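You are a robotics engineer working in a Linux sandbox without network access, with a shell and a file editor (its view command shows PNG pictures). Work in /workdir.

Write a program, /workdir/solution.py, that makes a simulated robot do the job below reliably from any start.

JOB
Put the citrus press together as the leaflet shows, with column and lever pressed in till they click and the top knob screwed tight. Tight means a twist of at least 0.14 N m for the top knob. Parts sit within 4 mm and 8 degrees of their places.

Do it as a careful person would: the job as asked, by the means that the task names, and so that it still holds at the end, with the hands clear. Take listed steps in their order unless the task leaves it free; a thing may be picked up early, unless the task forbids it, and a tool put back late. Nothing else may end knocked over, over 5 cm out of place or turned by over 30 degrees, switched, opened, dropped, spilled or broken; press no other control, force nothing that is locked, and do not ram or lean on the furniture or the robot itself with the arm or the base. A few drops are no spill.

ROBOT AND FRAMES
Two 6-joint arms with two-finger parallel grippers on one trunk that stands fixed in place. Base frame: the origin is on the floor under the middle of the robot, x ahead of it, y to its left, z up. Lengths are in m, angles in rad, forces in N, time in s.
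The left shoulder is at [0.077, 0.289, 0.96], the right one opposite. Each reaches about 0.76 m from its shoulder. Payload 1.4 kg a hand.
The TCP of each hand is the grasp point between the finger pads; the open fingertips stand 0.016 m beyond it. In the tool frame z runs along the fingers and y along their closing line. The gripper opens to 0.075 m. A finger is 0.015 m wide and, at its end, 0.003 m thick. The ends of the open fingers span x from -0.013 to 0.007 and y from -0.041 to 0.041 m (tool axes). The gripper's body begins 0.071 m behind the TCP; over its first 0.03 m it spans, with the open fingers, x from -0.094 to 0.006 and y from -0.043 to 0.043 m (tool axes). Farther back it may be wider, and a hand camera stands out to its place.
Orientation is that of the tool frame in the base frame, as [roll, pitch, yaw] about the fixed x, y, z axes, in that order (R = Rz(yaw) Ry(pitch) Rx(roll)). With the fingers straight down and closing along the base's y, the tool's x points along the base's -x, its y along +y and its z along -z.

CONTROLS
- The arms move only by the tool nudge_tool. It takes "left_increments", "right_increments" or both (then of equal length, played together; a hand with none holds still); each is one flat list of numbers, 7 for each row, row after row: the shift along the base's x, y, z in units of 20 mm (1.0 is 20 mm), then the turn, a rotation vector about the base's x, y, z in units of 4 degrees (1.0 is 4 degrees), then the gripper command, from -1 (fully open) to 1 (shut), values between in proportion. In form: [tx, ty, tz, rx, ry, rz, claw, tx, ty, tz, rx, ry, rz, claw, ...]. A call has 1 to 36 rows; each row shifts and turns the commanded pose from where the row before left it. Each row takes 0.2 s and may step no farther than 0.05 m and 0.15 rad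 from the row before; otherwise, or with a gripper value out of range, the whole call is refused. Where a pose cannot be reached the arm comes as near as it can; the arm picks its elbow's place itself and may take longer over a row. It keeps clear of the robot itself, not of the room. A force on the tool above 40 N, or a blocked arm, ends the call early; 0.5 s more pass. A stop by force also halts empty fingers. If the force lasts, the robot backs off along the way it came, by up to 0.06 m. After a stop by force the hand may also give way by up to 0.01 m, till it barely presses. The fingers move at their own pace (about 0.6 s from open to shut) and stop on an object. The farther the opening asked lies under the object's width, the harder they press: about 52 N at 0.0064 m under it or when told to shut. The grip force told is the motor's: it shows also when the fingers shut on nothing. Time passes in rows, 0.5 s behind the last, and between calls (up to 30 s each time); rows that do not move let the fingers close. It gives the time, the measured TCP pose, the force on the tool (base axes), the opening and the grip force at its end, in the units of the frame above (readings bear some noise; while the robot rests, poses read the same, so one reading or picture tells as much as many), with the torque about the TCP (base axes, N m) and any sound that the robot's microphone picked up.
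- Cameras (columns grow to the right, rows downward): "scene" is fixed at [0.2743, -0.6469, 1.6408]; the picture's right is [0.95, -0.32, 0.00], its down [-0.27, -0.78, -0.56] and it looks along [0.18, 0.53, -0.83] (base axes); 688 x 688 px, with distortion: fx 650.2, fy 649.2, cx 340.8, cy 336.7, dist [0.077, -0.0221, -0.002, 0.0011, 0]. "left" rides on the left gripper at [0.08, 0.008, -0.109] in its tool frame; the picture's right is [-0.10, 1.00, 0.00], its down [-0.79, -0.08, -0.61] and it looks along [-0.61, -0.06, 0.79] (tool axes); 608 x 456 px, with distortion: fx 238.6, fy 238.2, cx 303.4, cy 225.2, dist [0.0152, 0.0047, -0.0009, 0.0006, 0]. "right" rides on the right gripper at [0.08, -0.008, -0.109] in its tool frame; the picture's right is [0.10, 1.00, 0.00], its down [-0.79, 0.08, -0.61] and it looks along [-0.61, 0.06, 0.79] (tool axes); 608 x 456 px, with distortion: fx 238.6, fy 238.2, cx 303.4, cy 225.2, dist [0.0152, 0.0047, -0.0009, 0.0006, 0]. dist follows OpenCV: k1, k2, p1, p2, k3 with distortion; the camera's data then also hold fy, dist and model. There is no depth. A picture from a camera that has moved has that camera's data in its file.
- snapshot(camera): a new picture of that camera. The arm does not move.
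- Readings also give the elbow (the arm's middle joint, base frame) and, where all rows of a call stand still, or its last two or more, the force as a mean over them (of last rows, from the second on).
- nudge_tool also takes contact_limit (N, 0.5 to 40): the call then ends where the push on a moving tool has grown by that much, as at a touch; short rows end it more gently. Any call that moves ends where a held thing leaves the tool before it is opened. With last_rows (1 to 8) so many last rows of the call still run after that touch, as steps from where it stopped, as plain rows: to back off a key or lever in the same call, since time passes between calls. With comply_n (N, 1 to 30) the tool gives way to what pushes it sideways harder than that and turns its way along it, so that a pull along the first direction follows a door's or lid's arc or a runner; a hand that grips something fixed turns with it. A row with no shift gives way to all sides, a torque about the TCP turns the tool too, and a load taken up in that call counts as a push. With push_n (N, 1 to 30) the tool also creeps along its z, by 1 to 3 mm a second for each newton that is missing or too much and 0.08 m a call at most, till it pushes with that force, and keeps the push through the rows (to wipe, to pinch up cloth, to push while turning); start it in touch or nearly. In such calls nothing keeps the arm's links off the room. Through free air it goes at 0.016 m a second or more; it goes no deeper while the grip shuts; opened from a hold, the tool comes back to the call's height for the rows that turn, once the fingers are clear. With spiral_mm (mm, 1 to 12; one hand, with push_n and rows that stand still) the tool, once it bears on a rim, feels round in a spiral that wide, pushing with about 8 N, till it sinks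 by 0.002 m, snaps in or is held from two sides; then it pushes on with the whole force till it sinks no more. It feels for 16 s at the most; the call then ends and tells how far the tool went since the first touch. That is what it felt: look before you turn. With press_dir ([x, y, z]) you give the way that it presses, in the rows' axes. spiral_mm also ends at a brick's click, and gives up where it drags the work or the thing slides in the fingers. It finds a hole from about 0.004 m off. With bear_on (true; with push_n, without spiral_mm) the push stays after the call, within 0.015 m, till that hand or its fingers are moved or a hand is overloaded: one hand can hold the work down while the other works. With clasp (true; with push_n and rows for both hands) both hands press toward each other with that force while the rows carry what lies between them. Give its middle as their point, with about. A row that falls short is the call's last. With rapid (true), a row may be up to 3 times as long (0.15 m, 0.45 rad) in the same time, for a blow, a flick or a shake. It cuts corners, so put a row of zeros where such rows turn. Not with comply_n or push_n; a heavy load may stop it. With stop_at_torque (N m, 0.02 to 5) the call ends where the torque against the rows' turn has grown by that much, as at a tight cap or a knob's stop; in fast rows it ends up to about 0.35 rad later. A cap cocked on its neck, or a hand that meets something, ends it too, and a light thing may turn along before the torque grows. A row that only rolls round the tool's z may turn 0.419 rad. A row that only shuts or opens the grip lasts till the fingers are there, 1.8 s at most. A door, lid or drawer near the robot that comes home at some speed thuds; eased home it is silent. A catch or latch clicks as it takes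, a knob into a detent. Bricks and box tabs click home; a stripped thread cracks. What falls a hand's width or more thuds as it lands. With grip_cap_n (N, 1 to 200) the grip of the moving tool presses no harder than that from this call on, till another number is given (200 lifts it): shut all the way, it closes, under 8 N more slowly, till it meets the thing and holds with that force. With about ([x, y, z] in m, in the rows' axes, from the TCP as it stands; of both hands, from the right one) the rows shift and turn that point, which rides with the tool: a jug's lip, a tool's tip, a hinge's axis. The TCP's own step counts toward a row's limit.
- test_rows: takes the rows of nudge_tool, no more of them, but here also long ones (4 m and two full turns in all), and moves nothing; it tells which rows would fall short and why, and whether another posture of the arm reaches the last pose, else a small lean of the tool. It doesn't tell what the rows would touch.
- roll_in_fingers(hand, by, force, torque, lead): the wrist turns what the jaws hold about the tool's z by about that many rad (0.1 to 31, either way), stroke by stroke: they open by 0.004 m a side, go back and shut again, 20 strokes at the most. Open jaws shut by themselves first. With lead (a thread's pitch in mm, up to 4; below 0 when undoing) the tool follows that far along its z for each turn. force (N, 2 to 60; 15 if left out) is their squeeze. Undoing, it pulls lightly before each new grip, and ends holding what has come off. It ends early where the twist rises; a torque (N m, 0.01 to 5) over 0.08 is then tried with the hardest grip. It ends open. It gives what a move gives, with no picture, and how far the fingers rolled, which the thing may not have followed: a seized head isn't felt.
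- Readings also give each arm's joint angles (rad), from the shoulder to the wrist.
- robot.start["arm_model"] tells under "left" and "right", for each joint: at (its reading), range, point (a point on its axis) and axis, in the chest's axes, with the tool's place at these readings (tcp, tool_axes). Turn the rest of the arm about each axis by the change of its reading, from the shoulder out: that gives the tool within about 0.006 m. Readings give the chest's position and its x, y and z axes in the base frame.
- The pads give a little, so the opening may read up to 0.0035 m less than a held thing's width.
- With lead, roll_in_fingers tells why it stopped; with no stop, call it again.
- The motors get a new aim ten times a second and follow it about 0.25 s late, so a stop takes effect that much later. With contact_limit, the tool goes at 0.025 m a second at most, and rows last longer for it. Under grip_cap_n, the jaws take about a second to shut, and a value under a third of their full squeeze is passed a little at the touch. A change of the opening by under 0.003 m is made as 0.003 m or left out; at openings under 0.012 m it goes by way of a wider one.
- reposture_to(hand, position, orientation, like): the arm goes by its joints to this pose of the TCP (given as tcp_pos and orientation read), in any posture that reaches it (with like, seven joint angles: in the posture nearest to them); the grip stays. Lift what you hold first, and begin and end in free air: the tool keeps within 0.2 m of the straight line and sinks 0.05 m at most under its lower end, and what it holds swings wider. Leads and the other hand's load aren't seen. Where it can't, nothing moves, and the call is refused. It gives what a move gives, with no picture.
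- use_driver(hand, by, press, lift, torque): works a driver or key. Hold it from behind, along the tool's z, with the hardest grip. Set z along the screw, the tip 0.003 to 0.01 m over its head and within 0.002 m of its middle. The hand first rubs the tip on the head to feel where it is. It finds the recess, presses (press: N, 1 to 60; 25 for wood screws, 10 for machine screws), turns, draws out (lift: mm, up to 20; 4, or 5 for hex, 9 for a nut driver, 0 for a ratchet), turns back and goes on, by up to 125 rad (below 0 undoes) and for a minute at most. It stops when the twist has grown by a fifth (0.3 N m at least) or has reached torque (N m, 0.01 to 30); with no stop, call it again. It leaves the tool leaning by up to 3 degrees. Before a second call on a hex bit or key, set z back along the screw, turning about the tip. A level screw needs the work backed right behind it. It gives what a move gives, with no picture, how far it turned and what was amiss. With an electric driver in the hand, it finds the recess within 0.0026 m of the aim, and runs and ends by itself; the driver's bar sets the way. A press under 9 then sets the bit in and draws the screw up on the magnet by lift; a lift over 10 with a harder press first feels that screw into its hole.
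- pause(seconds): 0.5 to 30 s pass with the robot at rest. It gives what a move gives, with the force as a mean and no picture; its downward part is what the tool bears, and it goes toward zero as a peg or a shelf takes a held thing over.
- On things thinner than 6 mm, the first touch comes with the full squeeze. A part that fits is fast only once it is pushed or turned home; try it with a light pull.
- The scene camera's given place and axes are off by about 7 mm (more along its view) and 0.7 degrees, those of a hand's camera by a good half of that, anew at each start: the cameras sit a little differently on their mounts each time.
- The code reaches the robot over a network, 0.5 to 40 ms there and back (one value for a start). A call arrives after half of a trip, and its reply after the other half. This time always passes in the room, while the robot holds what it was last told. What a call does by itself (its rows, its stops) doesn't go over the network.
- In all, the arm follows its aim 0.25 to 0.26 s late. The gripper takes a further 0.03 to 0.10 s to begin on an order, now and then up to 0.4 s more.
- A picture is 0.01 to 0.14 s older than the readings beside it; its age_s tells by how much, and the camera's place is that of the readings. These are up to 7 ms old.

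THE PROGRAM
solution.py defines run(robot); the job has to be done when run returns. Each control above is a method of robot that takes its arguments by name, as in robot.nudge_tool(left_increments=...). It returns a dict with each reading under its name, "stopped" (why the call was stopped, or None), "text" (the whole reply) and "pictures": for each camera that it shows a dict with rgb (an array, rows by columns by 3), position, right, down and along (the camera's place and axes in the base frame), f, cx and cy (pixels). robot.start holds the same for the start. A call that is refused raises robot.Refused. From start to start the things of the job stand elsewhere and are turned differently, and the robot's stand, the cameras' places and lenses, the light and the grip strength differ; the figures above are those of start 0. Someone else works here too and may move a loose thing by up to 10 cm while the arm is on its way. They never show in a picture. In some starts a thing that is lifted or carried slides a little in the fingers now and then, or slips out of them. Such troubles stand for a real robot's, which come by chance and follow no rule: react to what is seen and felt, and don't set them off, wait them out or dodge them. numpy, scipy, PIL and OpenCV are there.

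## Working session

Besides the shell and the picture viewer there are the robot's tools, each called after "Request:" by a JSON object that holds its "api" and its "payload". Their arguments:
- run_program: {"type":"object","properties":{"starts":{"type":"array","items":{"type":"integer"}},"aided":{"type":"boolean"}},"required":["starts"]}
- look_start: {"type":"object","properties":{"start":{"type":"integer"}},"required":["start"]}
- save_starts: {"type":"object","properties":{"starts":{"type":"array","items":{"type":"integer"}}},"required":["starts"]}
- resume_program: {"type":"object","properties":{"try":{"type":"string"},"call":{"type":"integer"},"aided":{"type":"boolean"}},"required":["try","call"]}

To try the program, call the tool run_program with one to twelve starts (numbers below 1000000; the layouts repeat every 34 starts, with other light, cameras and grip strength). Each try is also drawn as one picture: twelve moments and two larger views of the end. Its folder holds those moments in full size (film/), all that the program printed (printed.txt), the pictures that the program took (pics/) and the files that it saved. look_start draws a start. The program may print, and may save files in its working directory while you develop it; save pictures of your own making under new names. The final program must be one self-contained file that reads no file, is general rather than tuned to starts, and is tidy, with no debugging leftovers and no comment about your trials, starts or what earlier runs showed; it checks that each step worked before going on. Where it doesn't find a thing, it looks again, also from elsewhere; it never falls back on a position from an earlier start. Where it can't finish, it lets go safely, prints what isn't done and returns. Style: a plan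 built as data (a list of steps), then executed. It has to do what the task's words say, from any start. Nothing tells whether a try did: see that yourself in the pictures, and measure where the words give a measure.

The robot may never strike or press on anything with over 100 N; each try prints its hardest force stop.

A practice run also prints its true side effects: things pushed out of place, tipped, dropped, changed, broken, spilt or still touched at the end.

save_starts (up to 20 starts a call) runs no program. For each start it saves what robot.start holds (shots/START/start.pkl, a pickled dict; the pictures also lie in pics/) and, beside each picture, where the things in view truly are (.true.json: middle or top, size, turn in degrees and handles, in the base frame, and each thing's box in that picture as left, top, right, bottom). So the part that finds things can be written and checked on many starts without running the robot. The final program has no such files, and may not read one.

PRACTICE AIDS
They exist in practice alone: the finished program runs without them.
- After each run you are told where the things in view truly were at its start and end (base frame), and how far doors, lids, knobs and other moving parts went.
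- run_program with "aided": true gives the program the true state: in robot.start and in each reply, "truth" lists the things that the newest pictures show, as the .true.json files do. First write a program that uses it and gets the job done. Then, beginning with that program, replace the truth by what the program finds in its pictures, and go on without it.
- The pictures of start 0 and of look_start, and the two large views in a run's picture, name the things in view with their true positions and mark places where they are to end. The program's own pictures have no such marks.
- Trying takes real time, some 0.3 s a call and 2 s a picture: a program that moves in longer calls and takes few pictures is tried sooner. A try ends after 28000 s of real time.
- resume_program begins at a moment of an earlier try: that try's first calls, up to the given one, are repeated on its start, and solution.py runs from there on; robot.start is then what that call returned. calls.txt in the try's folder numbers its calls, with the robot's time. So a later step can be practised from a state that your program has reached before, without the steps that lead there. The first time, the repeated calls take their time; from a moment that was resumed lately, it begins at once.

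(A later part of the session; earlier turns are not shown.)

```bash
cd /workdir; dev/sm 041; W=100 dev/lg 041_start46 "===== ring arm" 30 | cut -c1-150; ls runs/041_start46/pics | tail -4; ls runs/041_start46/film
```

```text
== 041_start40  974.3 END cpu 129 wall 1540 calls 537 MB 646
 442.0 SNAG the spring jams
== 041_start43  977.9 END cpu 131 wall 1588 calls 534 MB 647
 159.2 SNAG the cup is not where it was
== 041_start44 1030.0 END cpu 140 wall 1621 calls 561 MB 643
== 041_start45  972.8 END cpu 122 wall 1528 calls 545 MB 626
== 041_start46 1231.8 END cpu 254 wall 1458 calls 659 MB 637
 121.9 REPLY 49 {'stopped': 'stopped in row 1 (left hand): the held thing left the tool; the commanded pose is now the measured on
 123.7 SNAG stopped in row 1 (left hand): the held thing left the tool; the commanded pose is now the measured one
 406.3 REPLY 227 {'stopped': 'stopped in row 4 (right hand): the held thing left the tool; the commanded pose is now the measured 
 408.4 SNAG the ring arm slipped out of the fingers
 565.1 SNAG not found: ring arm
 684.4 SNAG not found: ring arm
 789.4 SNAG not found: ring arm
 901.4 SNAG not found: ring arm
1011.5 SNAG not found: ring arm
1117.2 SNAG not found: ring arm
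1222.9 SNAG not found: ring arm
1222.9 STOPPED the ring arm gives too much trouble
== 041_start47  898.9 END cpu 128 wall 1415 calls 483 MB 680
== 041_start50 1035.8 END cpu 162 wall 1625 calls 557 MB 656
 367.9 SNAG the funnel is not where it was
== 041_start51 1028.9 END cpu 139 wall 1622 calls 588 MB 696
 447.4 SNAG the strainer is not on its seat
 925.9 REPLY 516 {'stopped': 'stopped in row 25 (right hand): the held thing left the tool; the commanded pose is now the measured
 313.9 ===== ring arm
 313.9 look 173 scene lea:0.50/0.7 bas:0.76/0.3 hea:0.65/0.2 str:0.78/0.2 fun:0.75/0.1 cup:0.69/0.3 
 313.9 by_table ring arm right cost 3.7 calls 0
 313.9 best ring arm right skew 0 cost 3.7 final False w 38 at [ 0. -12. 27.] pick (100, 0) place (-16, 0) [373.8 51.2] calls 0
 332.6 look 177 right bas:0.89/2.1 spr:0.57/2.0 rin:0.79/0.9
 334.7 settle True [-0.4 -0.8 -0.7 -0.3 0.4 0.2] bias [-1.1 -2.5 8.2 1.6 1.4 -1.7] calls 1
 334.7 look 180 right bas:0.71/2.0 rin:0.80/0.8
 336.1 settle True [-1. -0.7 0.4 -0.2 0.3 -0.1] bias [-1.1 -2.5 8.2 1.6 1.4 -1.7] calls 0
 338.6 look 184 right bas:0.80/2.8 rin:0.76/1.1 spr:0.55/0.5
 338.6 take ring arm opening 37.6 inhand [ 0. 1. -0.4 0.5 -0.3 0.6] F [-6.2 -7.1 -2.7] dz 12.2 calls 11
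 338.6 by_table ring arm right cost 2.8 calls 0
 338.6 best ring arm right skew 0 cost 2.8 final False w 38 at [ 0. -11. 26.6] pick (99, -1) place (-15, 0) [373.8 51.2] calls 0
 347.3 look 186 right bas:0.70/2.0 col:0.66/1.2 rin:0.77/1.9 spa:0.87/0.9 lea:0.78/3.2 buf:0.52/1.8 
 349.7 settle True [-1.5 -0.3 0.1 -0.2 0.4 0.1] bias [-1.5 -0.7 6. 1.3 -1.3 -3.4] calls 1
 353.8 look 193 right bas:0.75/1.5 col:0.67/1.0 lea:0.75/2.4 spa:0.85/0.4 cup:0.66/0.9 rin:0.83/0.4 
 353.8 best ring arm right skew 0 cost 1.6 final True w 7 at [ 0. -117.5 26. ] pick (74, 20) place (19, 20) [ 396.6 -121.7] calls 0
 361.6 look 196 right lea:0.84/2.6 spr:0.48/1.0 rin:0.83/1.3
 363.9 settle True [ 0.4 1.2 0.9 0.2 -0. -0. ] bias [-0.6 -3.3 2.6 1.3 -1.3 -1.1] calls 1
 363.9 look 199 right lea:0.70/4.0 rin:0.85/1.2 spr:0.53/0.7
 366.1 settle True [ 0.6 0.2 0.6 0.1 -0.2 0.2] bias [-1.4 -2.3 3.8 -0.9 -0.7 -2.9] calls 1
 368.6 look 204 right lea:0.85/1.9 spr:0.50/1.2 rin:0.84/5.0
 368.6 take ring arm opening 7.0 inhand [-1.6 -0.1 1. -0.6 -0.1 4.3] F [ 7.4 5.2 -2.7] dz 13.3 calls 11
 368.6 best ring arm right skew 0 cost 0.0 final True w 7 at [ -1.6 -117.6 27. ] pick (75, 21) place (23, 20) [ 396.6 -121.7] calls 0
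 375.6 look 206 right lea:0.80/1.1 bas:0.73/1.2 rin:0.65/1.5 col:0.59/1.0 cup:0.70/1.4 spa:0.75/1.0 
 377.3 look 208 right lea:0.79/4.4 bas:0.71/1.8 rin:0.66/0.5 col:0.64/0.4 cup:0.69/1.1 spa:0.81/0.6 
 383.0 watch True [-187.2 96.6 60.2] calls 1
 383.0 look 210 left lea:0.88/0.8 rin:0.75/3.4 hea:0.64/1.1 col:0.63/0.5 lev:0.72/0.4 kno:0.62/0.3 b
 385.6 settle True [ 0.9 0.9 0.2 0. -0.1 0.2] bias [0.1 0.5 2.7 2.6 7.8 5.3] calls 3
 386.8 z 136 off [ 1.5 0.5 137.2 0.2 -0.1 -0.3] F [2.3 0.7 0.2] push 0
 387.7 z 131 off [ -0. 0.7 136.2 0.2 -0.1 -0.1] F [1.9 0.7 0.3] push 2
694_right.json
694_right.png
696_right.json
696_right.png
00_0s.png
01_75s.png
02_164s.png
03_251s.png
04_376s.png
05_582s.png
06_657s.png
07_796s.png
08_907s.png
09_1018s.png
10_1163s.png
11_1232s.png
```

```bash
cd /workdir; ls; ls src dev runs | head -150; wc -l src/*.py
```

```text
dev
pics
runs
shots
solution.py
src
start0
v
dev:
aid.py
boxcal.py
build.py
cadm.py
cfit.pkl
cfit.py
cfit2.pkl
cp
crops.py
e1.py
e10.py
e2.py
e3.py
e4.py
e5.py
e6.py
e7.py
e8.py
e9.py
efit.py
fr.py
gfit.pkl
gfit.py
gkey
good_040.py
gr_2.pkl
gr_h1.pkl
gr_h2.pkl
gr_h3.pkl
gr_h4.pkl
hook.py
kin.py
leaf.pkl
leaf.py
lg
lib.py
mont.py
sfit.py
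show.py
sm
snagop
src_ctx5
stats.py
sv.py
t1.py
t10.py
t11.py
t12.py
t13.py
t14.py
t15.py
t16.py
t17.py
t18.py
t2.py
t3.py
t4.py
t5.py
t6.py
t7.py
t8.py
t9.py
t9a.txt
t9b.txt
x0.py

runs:
003_start4
004_start1
005_start19
006_start19
006_start3
007_start7
008_start7
009_start17
009_start3
010_start8
011_start8
012_start8
013_start8
014_start8
015_start8
016_start8
017_start8
018_start8
019_start8
020_start8
021_start3
021_start7
021_start8
022_start3
023_start3
024_start3
025_start3
026_start3
027_start3
028_start3
029_start3
030_start3
031_start3
032_start102
032_start103
033_start106
033_start108
033_start111
033_start113
033_start115
033_start117
033_start120
033_start123
033_start127
033_start131
034_start3
034_start4
034_start7
034_start8
035_start0
035_start1
035_start14
035_start21
035_start28
035_start7
036_start28
037_start28
038_start28
039_start21
040_start36
040_start39
041_start40
041_start43
041_start44
041_start45
041_start46
041_start47
041_start50
041_start51

src:
a_geom.py
b_view.py
c_hand.py
d_arm.py
e_parts.py
f_belief.py
g_room.py
g_ways.py
h_rig.py
i_finder.py
   216 src/a_geom.py
   294 src/b_view.py
    23 src/c_hand.py
   141 src/d_arm.py
   171 src/e_parts.py
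   163 src/f_belief.py
   125 src/g_room.py
   279 src/g_ways.py
   263 src/h_rig.py
   245 src/i_finder.py
   156 src/j_hands.py
   387 src/k_fitter.py
  2463 total
```

```bash
cd /workdir; W=130 dev/lg 041_start46 "===== ring arm" 90
```

```text
 313.9 ===== ring arm
 313.9 look 173 scene lea:0.50/0.7 bas:0.76/0.3 hea:0.65/0.2 str:0.78/0.2 fun:0.75/0.1 cup:0.69/0.3 col:0.52/0.3 lev:0.70/0.2 kno:
 313.9 by_table ring arm right cost 3.7 calls 0
 313.9 best ring arm right skew 0 cost 3.7 final False w 38 at [ 0. -12. 27.] pick (100, 0) place (-16, 0) [373.8 51.2] calls 0
 332.6 look 177 right bas:0.89/2.1 spr:0.57/2.0 rin:0.79/0.9
 334.7 settle True [-0.4 -0.8 -0.7 -0.3 0.4 0.2] bias [-1.1 -2.5 8.2 1.6 1.4 -1.7] calls 1
 334.7 look 180 right bas:0.71/2.0 rin:0.80/0.8
 336.1 settle True [-1. -0.7 0.4 -0.2 0.3 -0.1] bias [-1.1 -2.5 8.2 1.6 1.4 -1.7] calls 0
 338.6 look 184 right bas:0.80/2.8 rin:0.76/1.1 spr:0.55/0.5
 338.6 take ring arm opening 37.6 inhand [ 0. 1. -0.4 0.5 -0.3 0.6] F [-6.2 -7.1 -2.7] dz 12.2 calls 11
 338.6 by_table ring arm right cost 2.8 calls 0
 338.6 best ring arm right skew 0 cost 2.8 final False w 38 at [ 0. -11. 26.6] pick (99, -1) place (-15, 0) [373.8 51.2] calls 0
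 347.3 look 186 right bas:0.70/2.0 col:0.66/1.2 rin:0.77/1.9 spa:0.87/0.9 lea:0.78/3.2 buf:0.52/1.8 kno:0.42/1.4
 349.7 settle True [-1.5 -0.3 0.1 -0.2 0.4 0.1] bias [-1.5 -0.7 6. 1.3 -1.3 -3.4] calls 1
 353.8 look 193 right bas:0.75/1.5 col:0.67/1.0 lea:0.75/2.4 spa:0.85/0.4 cup:0.66/0.9 rin:0.83/0.4 buf:0.57/1.5 kno:0.51/0.7 spr:
 353.8 best ring arm right skew 0 cost 1.6 final True w 7 at [ 0. -117.5 26. ] pick (74, 20) place (19, 20) [ 396.6 -121.7] calls 0
 361.6 look 196 right lea:0.84/2.6 spr:0.48/1.0 rin:0.83/1.3
 363.9 settle True [ 0.4 1.2 0.9 0.2 -0. -0. ] bias [-0.6 -3.3 2.6 1.3 -1.3 -1.1] calls 1
 363.9 look 199 right lea:0.70/4.0 rin:0.85/1.2 spr:0.53/0.7
 366.1 settle True [ 0.6 0.2 0.6 0.1 -0.2 0.2] bias [-1.4 -2.3 3.8 -0.9 -0.7 -2.9] calls 1
 368.6 look 204 right lea:0.85/1.9 spr:0.50/1.2 rin:0.84/5.0
 368.6 take ring arm opening 7.0 inhand [-1.6 -0.1 1. -0.6 -0.1 4.3] F [ 7.4 5.2 -2.7] dz 13.3 calls 11
 368.6 best ring arm right skew 0 cost 0.0 final True w 7 at [ -1.6 -117.6 27. ] pick (75, 21) place (23, 20) [ 396.6 -121.7] calls 0
 375.6 look 206 right lea:0.80/1.1 bas:0.73/1.2 rin:0.65/1.5 col:0.59/1.0 cup:0.70/1.4 spa:0.75/1.0 kno:0.56/0.3 spr!:0.32/0.5 buf
 377.3 look 208 right lea:0.79/4.4 bas:0.71/1.8 rin:0.66/0.5 col:0.64/0.4 cup:0.69/1.1 spa:0.81/0.6 kno:0.57/0.4 spr:0.35/0.1 buf:
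 383.0 watch True [-187.2 96.6 60.2] calls 1
 383.0 look 210 left lea:0.88/0.8 rin:0.75/3.4 hea:0.64/1.1 col:0.63/0.5 lev:0.72/0.4 kno:0.62/0.3 buf:0.72/0.3
 385.6 settle True [ 0.9 0.9 0.2 0. -0.1 0.2] bias [0.1 0.5 2.7 2.6 7.8 5.3] calls 3
 386.8 z 136 off [ 1.5 0.5 137.2 0.2 -0.1 -0.3] F [2.3 0.7 0.2] push 0
 387.7 z 131 off [ -0. 0.7 136.2 0.2 -0.1 -0.1] F [1.9 0.7 0.3] push 2
 388.6 z 131 off [ -0.9 0.2 133.4 0.1 0.3 -0.4] F [2.4 0.6 1.3] push 3
 390.3 z 131 off [ -0.6 -0.1 131.3 0.1 0.3 -0.4] F [-0.6 -0.9 -0.6] push 3
 392.5 z 131 off [ -0.9 0.1 130.4 0.2 0.4 -0.3] F [-1.3 -0.6 0.3] push 3
 393.2 z 125 off [ -0.5 0.5 130.3 0.2 -0.5 0.1] F [ 2.7 -0.3 2.3] push 0
 394.7 z 100 off [ 1.6 1.8 113.2 1.1 -1.1 0.3] F [ 0.6 -2.1 5.3] push 0
 395.6 z 108 off [ -0.5 0.1 113.7 0.9 0.3 -0.5] F [ 2.1 -3.8 4. ] push 5
 398.2 z 108 off [ -2.3 -0.2 110.8 1. 1.3 -0.8] F [ 0.2 -1.2 4.5] push 7
 401.5 z 108 off [ -4.7 1. 101. 1.2 2.6 -1.1] F [ 0.9 -2. 2.3] push 10
 402.9 z 75 off [ 4.3 6. 93.9 2.3 -1.9 0. ] F [ 0.7 -1. 4.8] push 0
 403.8 z 83 off [-2.6 0.3 93.6 1.2 0.7 -0.6] F [-0.4 -2.5 3.3] push 5
 406.3 z 83 off [-5.2 0.4 88.8 1.1 2. -0.6] F [-1. -2.2 2.9] push 7
 406.3 REPLY 227 {'stopped': 'stopped in row 4 (right hand): the held thing left the tool; the commanded pose is now the measured one'}
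 408.4 z 83 off [-18.7 1.2 73.3 0.7 4.4 0.4] F [-0.2 -0.2 -1.4] push 0
 408.4 SNAG the ring arm slipped out of the fingers
 433.9 find_among ring arm False calls 0
 565.1 SNAG not found: ring arm
 579.0 look 301 scene lea:0.61/0.9 hea:0.63/0.2 bas:0.75/0.2 str:0.78/0.2 fun:0.77/0.1 lev:0.68/0.3 spa:0.81/0.2 col:0.46/0.0 kno:
 684.4 SNAG not found: ring arm
 691.6 look 361 scene lea:0.64/0.7 hea:0.64/0.2 bas:0.75/0.3 str:0.76/0.2 fun:0.76/0.1 col:0.69/0.2 lev:0.66/0.1 cup:0.71/0.2 spa:
 789.4 SNAG not found: ring arm
 796.3 look 421 scene lea:0.57/1.1 hea:0.63/0.2 bas:0.79/0.2 str:0.78/0.2 fun:0.76/0.1 col:0.58/0.2 lev:0.68/0.2 cup:0.68/0.2 spa:
 901.4 SNAG not found: ring arm
 907.5 look 481 scene lea:0.64/0.8 hea:0.62/0.2 bas:0.74/0.2 str:0.79/0.2 lev:0.69/0.2 fun:0.72/0.1 col:0.50/0.0 cup:0.72/0.2 spa:
1011.5 SNAG not found: ring arm
1017.6 look 541 scene lea:0.59/1.1 hea:0.64/0.2 str:0.78/0.1 bas:0.80/0.2 fun:0.76/0.1 lev:0.69/0.1 col:0.69/0.2 spa:0.80/0.1 kno:
1117.2 SNAG not found: ring arm
1123.3 look 601 scene lea:0.65/0.9 hea:0.63/0.2 bas:0.74/0.2 str:0.80/0.1 fun:0.77/0.1 lev:0.68/0.1 spa:0.81/0.1 col:0.48/0.1 cup:
1222.9 SNAG not found: ring arm
1222.9 STOPPED the ring arm gives too much trouble
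1231.8 END wall 1458 calls 659 MB 637
```

```bash
cd /workdir; cat src/e_parts.py src/f_belief.py src/g_room.py
```

```text
# ---------------------------------------------------------------- the parts (in mm; z up as mounted, y from cup to column)

class Pinch:
    """Two opposite faces to take a part by: the closing line's turn about z, their middle, distance and extent."""

    def __init__(self, width, heights, across=0.0, at=(0, 0), turn=0.0, cost=0.0):
        self.width, self.heights, self.across, self.cost = width * MM, heights, across, cost
        self.frame = shift(at[0] * MM, at[1] * MM) @ rot_z(turn * DEG - np.pi / 2)

    def grasps(self, part):
        """Tool poses in the part's frame, and for each a cost that grows as the hold gets weaker."""
        low, high = self.heights
        patch = np.array([(x, z) for x in np.linspace(-self.across, self.across, 1 + int(self.across))
                          for z in np.linspace(low, high, 1 + int((high - low) / 1.5))])
        spots = np.array([(x, z) for x in np.arange(-self.across - 14, self.across + 14.1, 2)
                          for z in np.arange(low - 10, high + 14.1, max(2, (high - low) / 20))])
        weight_at = carry(inv(self.frame), part.balance)[[0, 2]] / MM
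        pulls = [(0, 0)] + [(k * np.cos(a), k * np.sin(a)) for a in np.arange(8) * np.pi / 4 for k in (0.02, 0.12)]
        tools, costs = [], []
        for azimuth, tilt in itertools.product((0, np.pi), np.arange(-180, 180, 5) * DEG):
            axes = aimed(azimuth, tilt)
            x, z = np.moveaxis((patch - spots[:, None]) @ axes[::2, ::2], 2, 0)
            touch = (z < 14) & (z > -11) & (x < 5.3) & (x > next(finger_outline(z)) + 2)
            count = touch.sum(1) + 1e-9
            middle = touch @ patch / count[:, None]
            scatter = np.einsum("sp,pi,pj->sij", touch, patch, patch) / count[:, None, None] - middle[:, None] * middle[..., None]
            narrow, wide = np.maximum(np.linalg.eigvalsh(scatter).T, 1e-6)
            cost = (2 + 0.15 * part.mass * np.linalg.norm(middle - weight_at, axis=1)) / np.sqrt(narrow + wide) + self.cost
            fit = np.flatnonzero((narrow + wide > 2.5) & (cost < 3))
            cost += 0.7 * (self.across > 0) * ramp(-np.sqrt(narrow), -3, -0.8)
            poses = np.tile(pose(axes=axes), (len(fit), 1, 1))
            poses[:, ::2, 3] = spots[fit] * MM
            poses = self.frame @ poses
            free = np.ones(len(fit), bool)
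            for extra, margin in ((0.012, 0.002), (0.005, 0.0002)):
                balls, _ = gripper_balls(round(self.width + extra, 4), True)
                free[free] = part.solid.distance(placed(poses[free], balls)).min(1, initial=1) > margin
            if free.any():
                best = np.unique((cost[fit][free, None] + spots[fit][free] @ np.transpose(pulls)).argmin(0))
                tools.append(poses[free][best])
                costs.append(cost[fit][free][best])
        return np.vstack(tools), np.concatenate(costs)


UPRIGHT, LYING = np.eye(4), rot_y(-np.pi / 2)


class Part:
    def __init__(self, name, lofts, seat=None, pinches=(), turns=1, mass=0.05, balance=None, rest=UPRIGHT,
                 drawn=None, tint=GREY, steel=None, crisp=0.72, phases=1, headings=(0, 360), **looks):
        self.name, self.lofts, self.pinches, self.turns, self.mass = name, lofts, pinches, turns, mass
        self.mesh, self.tint, self.steel = Mesh(*(drawn or lofts), **looks), tint, steel
        self.crisp, self.phases = crisp, [rot_z(k * 2 * np.pi / phases) for k in range(phases)]
        self.headings = np.array(headings) * DEG
        self.seat = seat and shift(*np.array(seat) * MM)
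        self.balance = self.mesh.centre if balance is None else np.array(balance) * MM
        self.alike = np.array([rot_z(k * 2 * np.pi / turns) for k in range(turns)])
        self.rest = self.grounded(rest)

    def grounded(self, T):
        return shift(z=-carry(T, self.mesh.points)[:, 2].min()) @ T

    @cached_property
    def falls(self):
        """All the poses in which the part can come to rest, its usual one first."""
        downs, heights, poses = self.wrapping[:, :3], -self.wrapping @ np.r_[self.balance, 1], [self.rest]
        for down, height in sorted(zip(downs, heights), key=lambda face: face[1]):
            if (height < heights[downs @ down > np.cos(35 * DEG)].min() + 1e-4 and height < 0.035
                    and all((self.alike[:, :3, :3] @ down @ -T[2, :3]).max() < np.cos(25 * DEG) for T in poses)):
                poses.append(self.grounded(pose(axes=Rotation.align_vectors([-UP], [down])[0].as_matrix())))
        return poses

    @cached_property
    def solid(self):
        return Solid(self.lofts, cell=max(1.0, self.mesh.radius / 0.08 if self.mesh.radius > 0.11 else 0))

    def layer(self, distance):
        """Points about 8 mm apart, that far off the part's surface."""
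        shell = np.argwhere(abs(self.solid.grid - distance) < 0.7 * self.solid.cell) * self.solid.cell + self.solid.low
        return shell[np.unique(np.round(shell / 0.008), axis=0, return_index=True)[1]]

    @cached_property
    def hull(self):
        return self.layer(0.0)

    @cached_property
    def halo(self):
        """Points around the part, but for those in a round part's hollow."""
        points = self.layer(0.008 if self.mesh.radius < 0.2 else 0.014)
        return points[(points @ self.wrapping[:, :3].T + self.wrapping[:, 3]).max(1) > 0.004] if self.turns > 4 else points

    @cached_property
    def wrapping(self):
        """The planes of the convex hull."""
        return ConvexHull(np.vstack([ring for rings in self.lofts for ring in rings]) * MM).equations

    def tints(self, points):
        return np.where(self.steel(*(points / MM).T), GREY, self.tint) if self.steel else np.full(len(points), self.tint)

    @cached_property
    def grasps(self):
        tools, costs = zip(*(pinch.grasps(self) for pinch in self.pinches))
        widths = np.repeat([pinch.width for pinch in self.pinches], [len(c) for c in costs])
        return np.vstack(tools), np.concatenate(costs), widths


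def base_lofts():
    plate = [ring * np.c_[1 - 0.00136 * (ring[:, 1] + 55), np.ones((len(ring), 2))]
             for ring in bevelled(59.9, 95, 30.4, 0, 17.9, 2.8, y=-55, facets=6, foot=6.4)]
    return [capped(plate), sleeve(20.3, 10.5, 0.8, 17.91, 45, 2.2, foot=0),
            lathe([(30.2, 17.91), (33, 17.91), (33, 22), (30.2, 22), (30.2, 17.91)], y=-80)]


def ring_lofts():
    return [sleeve(19, 10.5, 3, 0, 27, 3), lathe([(34.2, 0), (40.9, 0), (40.9, 19.7), (34.2, 19.7), (34.2, 0)], y=-80),
            capped(bevelled(7.8, 14, 1, 0.1, 20.7, 1, y=-29, foot=0))]


def head_lofts():
    dome = [(0, 0), (35, 0), (35, 11), (28.2, 22.5), (23.2, 32.8), (13.9, 39), (0, 41)]
    hub = [(0, 11.9), (10.7, 11.9), (10.7, 33.9), (5.7, 33.9), (5.7, 13), (0, 13)]
    return [sleeve(20, 10.5, 3, 0, 45, 3.2, half_y=22), capped(bevelled(7.9, 17.6, 2, 14.7, 35.4, 2, y=-32.6)),
            lathe(dome, y=-80), lathe(hub, x=38, facets=24), capped(bevelled(15.5, 10.9, 1, 0.2, 11.9, 1, x=33.5))]


def column_lofts():
    sections = ((8, 0), (10, 3), (10, 112), (9.78, 114), (9.78, 180), (10, 182), (10, 201), (8.1, 204))
    return [capped([oblong(half, half, 0, z, facets=1) for half, z in sections]),
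            lathe([(0, 204.01), (3.7, 204.01), (3.7, 216), (0, 216)], facets=16)]


def funnel_lofts(ledge):
    return [lathe([(13.8, 0), (14.4, 0), (14.4, 7.9), (32.6, 15.7), (39.4, 27), (39.4, 42), (38.4, 42), (38.4, ledge),
                   (31.9, ledge), (31.9, 16.7), (13.8, 8.3), (13.8, 0)])]


def leaflet_lofts(depth):
    return [capped([oblong(210, depth / 2, 0, 0, y=depth / 2 - 96.5, facets=1), oblong(210, 0.5, 0, 265, y=40, facets=1)])]


PARTS = {part.name: part for part in [
    Part("base", base_lofts(), (0, 0, 0), [Pinch(40.6, (24, 42), 17, turn=turn) for turn in (0, 90)], mass=0, tint=ORANGE),
    Part("column", column_lofts(), (0, 0, 18), [Pinch(20, (70, 135), 9), Pinch(20, (20, 190), 9, cost=0.5)],
         turns=4, mass=0.23, rest=LYING, grain=4, fold=0.9),
    Part("cup", [lathe([(0, 0), (27.9, 0), (27.8, 52), (27, 52), (27, 1.6), (0, 1.6)])], (0, -80, 18),
         [Pinch(56, (16, 51))], turns=24, mass=0.12),
    Part("spacer", [sleeve(15, 10.5, 2, 0, 40, 2)], (0, 0, 45), [Pinch(30, (2, 38), 12.5)], turns=4, mass=0.12,
         tint=BLACK),
    Part("ring arm", ring_lofts(), (0, 0, 85),
         [Pinch(38, (3, 24), 16)] + [Pinch(7, (2, 19), at=(37.5 * np.sin(a * DEG), -80 - 37.5 * np.cos(a * DEG)),
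                                           turn=a + 90, cost=0.4) for a in (-120, -90, -45, 0, 45, 90, 120)],
         mass=0.25, balance=(0, -40, 11), tint=ORANGE),
    Part("funnel", funnel_lofts(31.3), (0, -80, 78), [Pinch(2, (32, 42), at=(38.9, 0))], turns=24, drawn=funnel_lofts(29.3)),
    Part("strainer", [lathe([(0, 0), (35.5, 0), (35.5, 2.5), (25, 2.5), (24.6, 13), (21.5, 25), (11.7, 36), (0, 42)])],
         (0, -80, 108), [Pinch(49, (4, 17))], turns=24),
    Part("spring", [lathe([(15.5, 0), (18, 0), (18, 48), (15.5, 48), (15.5, 0)])], (0, 0, 112), [Pinch(36, (2, 46))], turns=24,
         drawn=[wire(16.65, 0.85, *coil) for coil in ((6.5, 2.2, 47.2), (1, 1.21, 1.21), (1, 46.79, 46.79))],
         crisp=0.5, phases=5),
    Part("head", head_lofts(), (0, 0, 160),
         [Pinch(40, (3, 42), 19), Pinch(44, (3, 42), 17, turn=90), Pinch(16, (16, 33), 14, at=(0, -35))],
         mass=0.35, balance=(4, -40, 20), crisp=0.6, tint=ORANGE, steel=lambda x, y, z: (y < -50) | ((x > 24) & (z > 12))),
    Part("buffer", [sleeve(17.1, 10.5, 3.4, 0, 16, 3)], (0, 0, 205), [Pinch(34, (2.5, 13.5), 13.5)], turns=4, tint=RED),
    Part("knob", [lathe([(4.3, 0), (11.9, 0), (11.9, 8.5), (18.3, 8.5), (18.3, 20.4), (15.5, 24), (0, 24), (0, 14), (4.3, 14),
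                         (4.3, 0)])], (0, 0, 222), [Pinch(36, (9, 21))], turns=24, tint=BLACK, crisp=0.6),
    Part("lever", [lathe([(0, 0), (4.6, 0), (4.6, 69.7), (9.1, 69.7), (10.9, 74.3), (10.9, 136), (7.4, 142), (0, 142)], facets=24)],
         (38, 0, 173), [Pinch(21.8, (75, 120)), Pinch(9.6, (40, 68), cost=0.3)], turns=36, mass=0.1, rest=LYING,
         tint=BLACK, steel=lambda x, y, z: z < 70),
    Part("leaflet", leaflet_lofts(193), drawn=leaflet_lofts(1), tint=PAPER, headings=(-126, -54), grain=3),
]}


# ---------------------------------------------------------------- what the robot believes

class ArmModel:
    """Where the tool truly is for given joint readings: joint offsets, sag, and offsets of shoulder and tool."""

    OFFSET, SAG, FOOT, TOOL, WANDER = (slice(6 * k, 6 * k + 6) for k in range(5))
    EXPECTED = np.r_[np.zeros(6), 0, 0.001, 0.0006, 0.007, 0.007, 0, np.zeros(18)]
    DOUBT = np.r_[np.array([1, 1.2, 1.2, 3, 2.5, 3]) * DEG, 1e-6, 0.001, 0.001, 0.003, 0.004, 1e-6,
                  np.array([7, 7, 7]) * MM, np.array([0.5, 0.5, 0.5]) * DEG,
                  np.array([1, 1, 1]) * MM, np.array([0.25, 0.25, 0.25]) * DEG,
                  np.array([0.6, 0.6, 0.6]) * MM, np.array([0.16, 0.16, 0.16]) * DEG]

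    def __init__(self, hand):
        self.hand, self.errors, self.q = hand, self.EXPECTED.copy(), None
        self.mass = self.load = 0.0

    def ends(self):
        foot = shift(*SHOULDER[self.hand])
        return nudged(foot, self.errors[self.FOOT]) @ inv(foot), nudged(np.eye(4), self.errors[self.TOOL] + self.errors[self.WANDER])

    def bent(self, q):
        return self.errors[self.OFFSET] + self.errors[self.SAG] * holding_torques(self.hand, q, self.load)

    def tool(self, q):
        foot, tip = self.ends()
        return foot @ forward(self.hand, q + self.bent(q)) @ tip

    def joints(self, tool):
        foot, tip = self.ends()
        q = backward(self.hand, inv(foot) @ tool @ inv(tip))
        return q - self.bent(q - self.errors[self.OFFSET])

    def slopes(self):
        """How the tool's twist depends on the errors, in the present posture."""
        tool, joints = self.tool(self.q), jacobian(self.hand, self.q + self.bent(self.q))
        axes = np.kron(np.eye(2), tool[:3, :3])
        return np.hstack([joints, joints * holding_torques(self.hand, self.q, self.load),
                          lever_arm(tool[:3, 3] - SHOULDER[self.hand]), axes, axes])


def resting_doubt(name, place, turn):
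    """The doubt of a thing that lies on the table; the lever rocks on its thick end."""
    return spread_of((place, place, 1.0), (2, 2, turn)) if name == "lever" else spread_of((place, place, 0.15), (0.1, 0.1, turn))


class Belief:
    """One Kalman filter over the arms' errors and the poses of cameras and parts, each relative to what carries it."""

    def __init__(self):
        self.arms = {hand: ArmModel(hand) for hand in HANDS}
        self.index = {hand: slice(30 * k, 30 * k + 30) for k, hand in enumerate(HANDS)}
        names = ["left camera", "right camera", "scene camera", *PARTS]
        self.index.update({name: slice(60 + 6 * k, 66 + 6 * k) for k, name in enumerate(names)})
        self.doubt = np.diag(np.r_[ArmModel.DOUBT, ArmModel.DOUBT, np.ones(6 * len(names))] ** 2)
        self.local, self.carrier = {}, {}

    def put(self, name, local, doubt, carrier=None):
        at = self.index[name]
        self.doubt[at], self.doubt[:, at] = 0, 0
        self.doubt[at, at] = doubt
        self.local[name], self.carrier[name] = local, carrier

    def forget(self, name):
        self.local.pop(name, None)
        self.carrier.pop(name, None)

    def loosen(self, name, doubt):
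        """Admit that the thing may have shifted; the doubt is given in the base's axes."""
        axes = np.kron(np.eye(2), self.pose(self.carrier[name])[:3, :3])
        self.doubt[self.index[name], self.index[name]] += axes.T @ doubt @ axes

    def unsettle(self, hand, doubt):
        """Admit that the tool may be farther off its readings in this posture than it is on the whole."""
        at = np.arange(len(self.doubt))[self.index[hand]][ArmModel.WANDER]
        self.doubt[np.ix_(at, at)] += doubt

    def parts(self, carrier="any"):
        return [name for name in self.local if name in PARTS and carrier in ("any", self.carrier[name])]

    def pose(self, name):
        if name is None:
            return np.eye(4)
        if name in HANDS:
            return self.arms[name].tool(self.arms[name].q)
        return self.pose(self.carrier[name]) @ self.local[name]

    def slopes(self, name, point):
        """How the twist of the thing about the point depends on the filter's state."""
        out = np.zeros((6, len(self.doubt)))
        while name is not None:
            own = (self.arms[name].slopes() if name in HANDS else
                   np.kron(np.eye(2), self.pose(self.carrier[name])[:3, :3]))
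            out[:, self.index[name]] = lever_arm(point - self.pose(name)[:3, 3]) @ own
            name = self.carrier.get(name)
        return out

    def between(self, name, other, point=None):
        """Slopes and doubt of the thing's twist as seen from the other."""
        point = self.pose(name)[:3, 3] if point is None else point
        slopes = self.slopes(name, point) - self.slopes(other, point)
        return slopes, slopes @ self.doubt @ slopes.T + spread_of(0.01, 0.002)

    def hand_over(self, name, carrier):
        """From now on the thing rides on the carrier (None: the table)."""
        slopes, _ = self.between(name, carrier)
        change = np.eye(len(self.doubt))
        change[self.index[name]] = np.kron(np.eye(2), self.pose(carrier)[:3, :3].T) @ slopes
        self.doubt = change @ self.doubt @ change.T
        self.local[name], self.carrier[name] = inv(self.pose(carrier)) @ self.pose(name), carrier

    def moved(self, hand, q):
        arm = self.arms[hand]
        kept = 1.0 if arm.q is None else np.exp(-np.linalg.norm(q - arm.q) / 1.2)
        at = np.arange(len(self.doubt))[self.index[hand]][arm.WANDER]
        self.doubt[at] *= kept
        self.doubt[:, at] *= kept
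        self.doubt[at, at] += (1 - kept ** 2) * arm.DOUBT[arm.WANDER] ** 2
        arm.errors[arm.WANDER] *= kept
        arm.q = q

    def learn(self, slopes, doubt, twist, left):
        """Take in that a twist of the given doubt has turned out as told, with so much doubt left."""
        gain = self.doubt @ slopes.T @ np.linalg.inv(doubt)
        self.doubt = self.doubt - gain @ (doubt - left) @ gain.T
        self.doubt = (self.doubt + self.doubt.T) / 2
        step = gain @ twist
        for hand, arm in self.arms.items():
            arm.errors += step[self.index[hand]]
        for name in self.local:
            self.local[name] = nudged(self.local[name], step[self.index[name]])

    def pin(self, name, other, T, noise):
        """Take in that the thing stands at T, in the base frame, to within the noise."""
        slopes, doubt = self.between(name, other)
        gain = doubt @ np.linalg.inv(doubt + noise)
        self.learn(slopes, doubt, gain @ twist_between(self.pose(name), T), doubt - gain @ doubt)

    def in_fingers(self, name, shifts, turns):
        """A doubt of a held part that is given about the TCP and in the tool's axes."""
        tool = self.pose(self.carrier[name])
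        change = lever_arm(self.pose(name)[:3, 3] - tool[:3, 3]) @ np.kron(np.eye(2), tool[:3, :3])
        return change @ spread_of(shifts, turns) @ change.T

    def sight(self, view, name, need=0.33):
        """Fit one part in a picture and, if it is there, learn from it. It may have slid in the fingers or on the table."""
        part, camera, held = PARTS[name], view.camera + " camera", self.carrier[name] == view.camera
        view.pose = self.pose(camera)
        covers = [(PARTS[other].mesh, self.pose(other)) for other in self.parts() if other != name]
        slopes, doubt = self.between(name, camera)
        fit = Fit(view, part.mesh, self.pose(name), doubt, covers)
        if fit.seen > 40 and (held or (self.carrier[name] is None and fit.support < 0.7 * part.crisp)):
            slack = self.in_fingers(name, (6, 0.1, 6), (0.5, 10, 0.5)) if held else resting_doubt(name, 9, 7)
            slid = Fit(view, part.mesh, self.pose(name), doubt + slack, covers)
            gain = -0.03 if fit.surprise > 4 else 0.07 if held else 0.18
            if slid.seen > 40 and slid.support > max(0.75 * part.crisp, fit.support + gain):
                self.loosen(name, slack)
                fit, (slopes, doubt) = slid, self.between(name, camera)
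        fit.good = fit.support > need and fit.surprise < 5.5
        if fit.good:
            self.learn(slopes, doubt, fit.twist, fit.left)
        return fit


# ---------------------------------------------------------------- free space

SLAB = np.array([(-0.13, -0.45, 0.838), (0.154, 0.45, 0.896)])
MAST = np.array([(-0.09, -0.04, 0.89), (0.0, 0.04, 1.9)])
WORK_SPACE = np.array([(-0.4, -0.9, TABLE_TOP), (0.95, 0.9, 2.0)])
TALLEST_PART, NEAR_HALF = 0.06, 0.55
NEXT_TABLE = np.array([(0.1, 0.5, 0.0), (1.5, 1.5, 1.02)])
TRUNK = Mesh(*(capped([oblong(*(box[1] - box[0])[:2] / 2 / MM + 6, 0, z / MM, *box.mean(0)[:2] / MM, facets=1)
                       for z in np.linspace(*box[:, 2], 5)]) for box in (SLAB, MAST)))


def box_distance(box, points):
    return np.linalg.norm(np.maximum(np.maximum(box[0] - points, points - box[1]), 0), axis=-1)


def arm_balls(belief, hand, opening, loaded=True):
    """Coarse balls over a whole arm, and what it holds."""
    arm = belief.arms[hand]
    centres, radii = link_balls(hand, arm.q + arm.bent(arm.q))
    wide = opening / 2
    own = [(-0.003, s * wide, 0.002, 0.017) for s in (-1, 1)] + [(-0.018, s * (wide + 0.004), -0.028, 0.028) for s in (-1, 1)]
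    own += [(x, y, -0.072, 0.037) for x in (-0.02, -0.068) for y in (-0.028, 0.028)]
    own += [(0.089, 0, -0.121, 0.022), (0.055, 0, -0.124, 0.014), (0.025, 0, -0.124, 0.014)]
    centres, radii = [centres, carry(belief.pose(hand), np.array(own)[:, :3])], [radii, np.array(own)[:, 3]]
    for name in belief.parts(hand) if loaded else ():
        points = PARTS[name].hull[::6]
        centres.append(carry(belief.pose(name), points))
        radii.append(np.full(len(points), 0.012))
    return np.vstack(centres), np.concatenate(radii)


class Room:
    """Everything that one arm has to keep clear of."""

    def __init__(self, belief, hand, ignore=(), other_arm=None, coming=()):
        self.arm, self.other_arm = belief.arms[hand], other_arm
        self.things = [(PARTS[name], belief.pose(name)) for name in belief.parts()
                       if name not in ignore and belief.carrier[name] not in HANDS] + list(coming)
        self.load = [carry(belief.local[name], PARTS[name].hull) for name in belief.parts(hand) if name not in ignore]
        self.space = WORK_SPACE.copy()
        if len(belief.parts()) < len(PARTS):
            self.space[0, 2] += TALLEST_PART
        if "leaflet" not in belief.local:
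            self.space[1, 0] = NEAR_HALF

    def to_things(self, points, radii=0.0, horizon=0.05):
        radii = np.broadcast_to(radii, points.shape[:-1])
        out = np.full(radii.shape, horizon)
        for part, T in self.things:
            centre = carry(T, part.mesh.centre)
            near = abs(points[..., 1] - centre[1]) < part.mesh.radius + horizon + radii
            near[near] = abs(points[near] - centre).max(-1) < part.mesh.radius + horizon + radii[near]
            out[near] = np.minimum(out[near], part.solid.distance(carry(inv(T), points[near])) - radii[near])
        return out.min(-1)

    def to_walls(self, points, radii):
        inside = np.minimum(points - self.space[0], self.space[1] - points).min(-1)
        return (np.minimum(inside, box_distance(NEXT_TABLE, points)) - radii).min(-1)

    def to_robot(self, points, radii):
        out = (np.minimum(box_distance(SLAB, points), box_distance(MAST, points)) - radii).min(-1)
        return out if self.other_arm is None else np.minimum(out, self.to_balls(points, radii, *self.other_arm) - 0.02)

    @staticmethod
    def to_balls(points, radii, centres, sizes):
        squares = ((points ** 2).sum(-1)[..., None] + (centres ** 2).sum(-1)[..., None, :]
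                   - 2 * points @ np.swapaxes(centres, -1, -2))
        return ((np.sqrt(np.maximum(squares, 0)) - sizes).min(-1) - radii).min(-1)

    def clearance(self, q, opening, fine=False):
        """The least distance of the arm, and its load, from anything, for joint angles of any batch shape."""
        hand, tool = self.arm.hand, self.arm.tool(q)
        links, sizes = link_balls(hand, q + self.arm.bent(q))
        rough, slack = gripper_balls(round(opening, 3), False)
        points, radii = gripper_balls(round(opening, 3), fine)
        points = np.vstack([points, *self.load])
        radii = np.r_[radii, np.zeros(len(points) - len(radii)), sizes[3:] + 0.006]
        points = np.concatenate([placed(tool, points), links[..., 3:, :]], -2)
        outline = np.concatenate([placed(tool, np.vstack([rough, *(load[::3] for load in self.load)])), links[..., 3:, :]], -2)
        widths = np.r_[slack, np.zeros(outline.shape[-2] - len(slack) - len(sizes[3:])), sizes[3:]]
        as_read = placed(forward(hand, q), rough[:-23])
        foot = np.broadcast_to(SHOULDER[hand] - 0.035 * UP, links[..., :1, :].shape)
        return np.min([self.to_things(points, radii), self.to_walls(points, radii), self.to_robot(outline, widths),
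                       box_distance(SLAB, as_read).min(-1) - 0.004,
                       self.to_balls(placed(tool, rough), slack, np.concatenate([foot, links[..., :6, :]], -2), 0.047)], 0)

    def route(self, start, goal, opening, chance, margin=0.022):
        """Joint postures from start to goal whose straight joins are free; None if there is no way."""
        ends = np.array([start, goal])
        at_ends = np.minimum(self.clearance(ends, opening), margin) - 0.004
        tips = self.arm.tool(ends)[:, :3, 3]
        weights = np.array([0.5, 0.5, 0.35, 0.25, 0.22, 0.12])

        def free(a, b):
            q = np.linspace(a, b, 2 + int(abs(b - a) @ weights / 0.015))
            tip = self.arm.tool(q)[:, :3, 3]
            wanted = np.minimum(margin, (at_ends + 0.25 * np.linalg.norm(tip[:, None] - tips, axis=2)).min(1))
            return bool((self.clearance(q, opening) > wanted).all())

        def shortened(path):
            short = [0]
            while short[-1] < len(path) - 1:
                short.append(next(k for k in range(len(path) - 1, short[-1], -1)
                                  if k == short[-1] + 1 or free(path[short[-1]], path[k])))
            return [path[k] for k in short]

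        if free(start, goal):
            return [start, goal]
        trees = [[[start]], [[goal]]]
        for attempt in range(700):
            grown, other = trees[attempt % 2], trees[1 - attempt % 2]
            width = min(0.15 + attempt / 250, 1.0)
            lifted = start + chance.uniform() * (goal - start) - np.array([0, 0.8, 0.3, 0, 0, 0]) * width * chance.uniform()
            aim = np.clip(lifted + width * chance.normal(size=6), JOINT_LOW + 0.06, JOINT_HIGH - 0.06)
            stem = min(grown, key=lambda path: abs(aim - path[-1]) @ weights)
            aim = stem[-1] + (aim - stem[-1]) * min(1, chance.choice((0.06, 0.15, 0.4)) / (abs(aim - stem[-1]) @ weights))
            if free(stem[-1], aim):
                grown.append(stem + [aim])
                for twig in sorted(other, key=lambda path: abs(aim - path[-1]) @ weights + 0.03 * len(path))[:2]:
                    if free(aim, twig[-1]):
                        path = grown[-1] + twig[::-1]
                        return shortened(path[::-1] if attempt % 2 else path)
        return None
```

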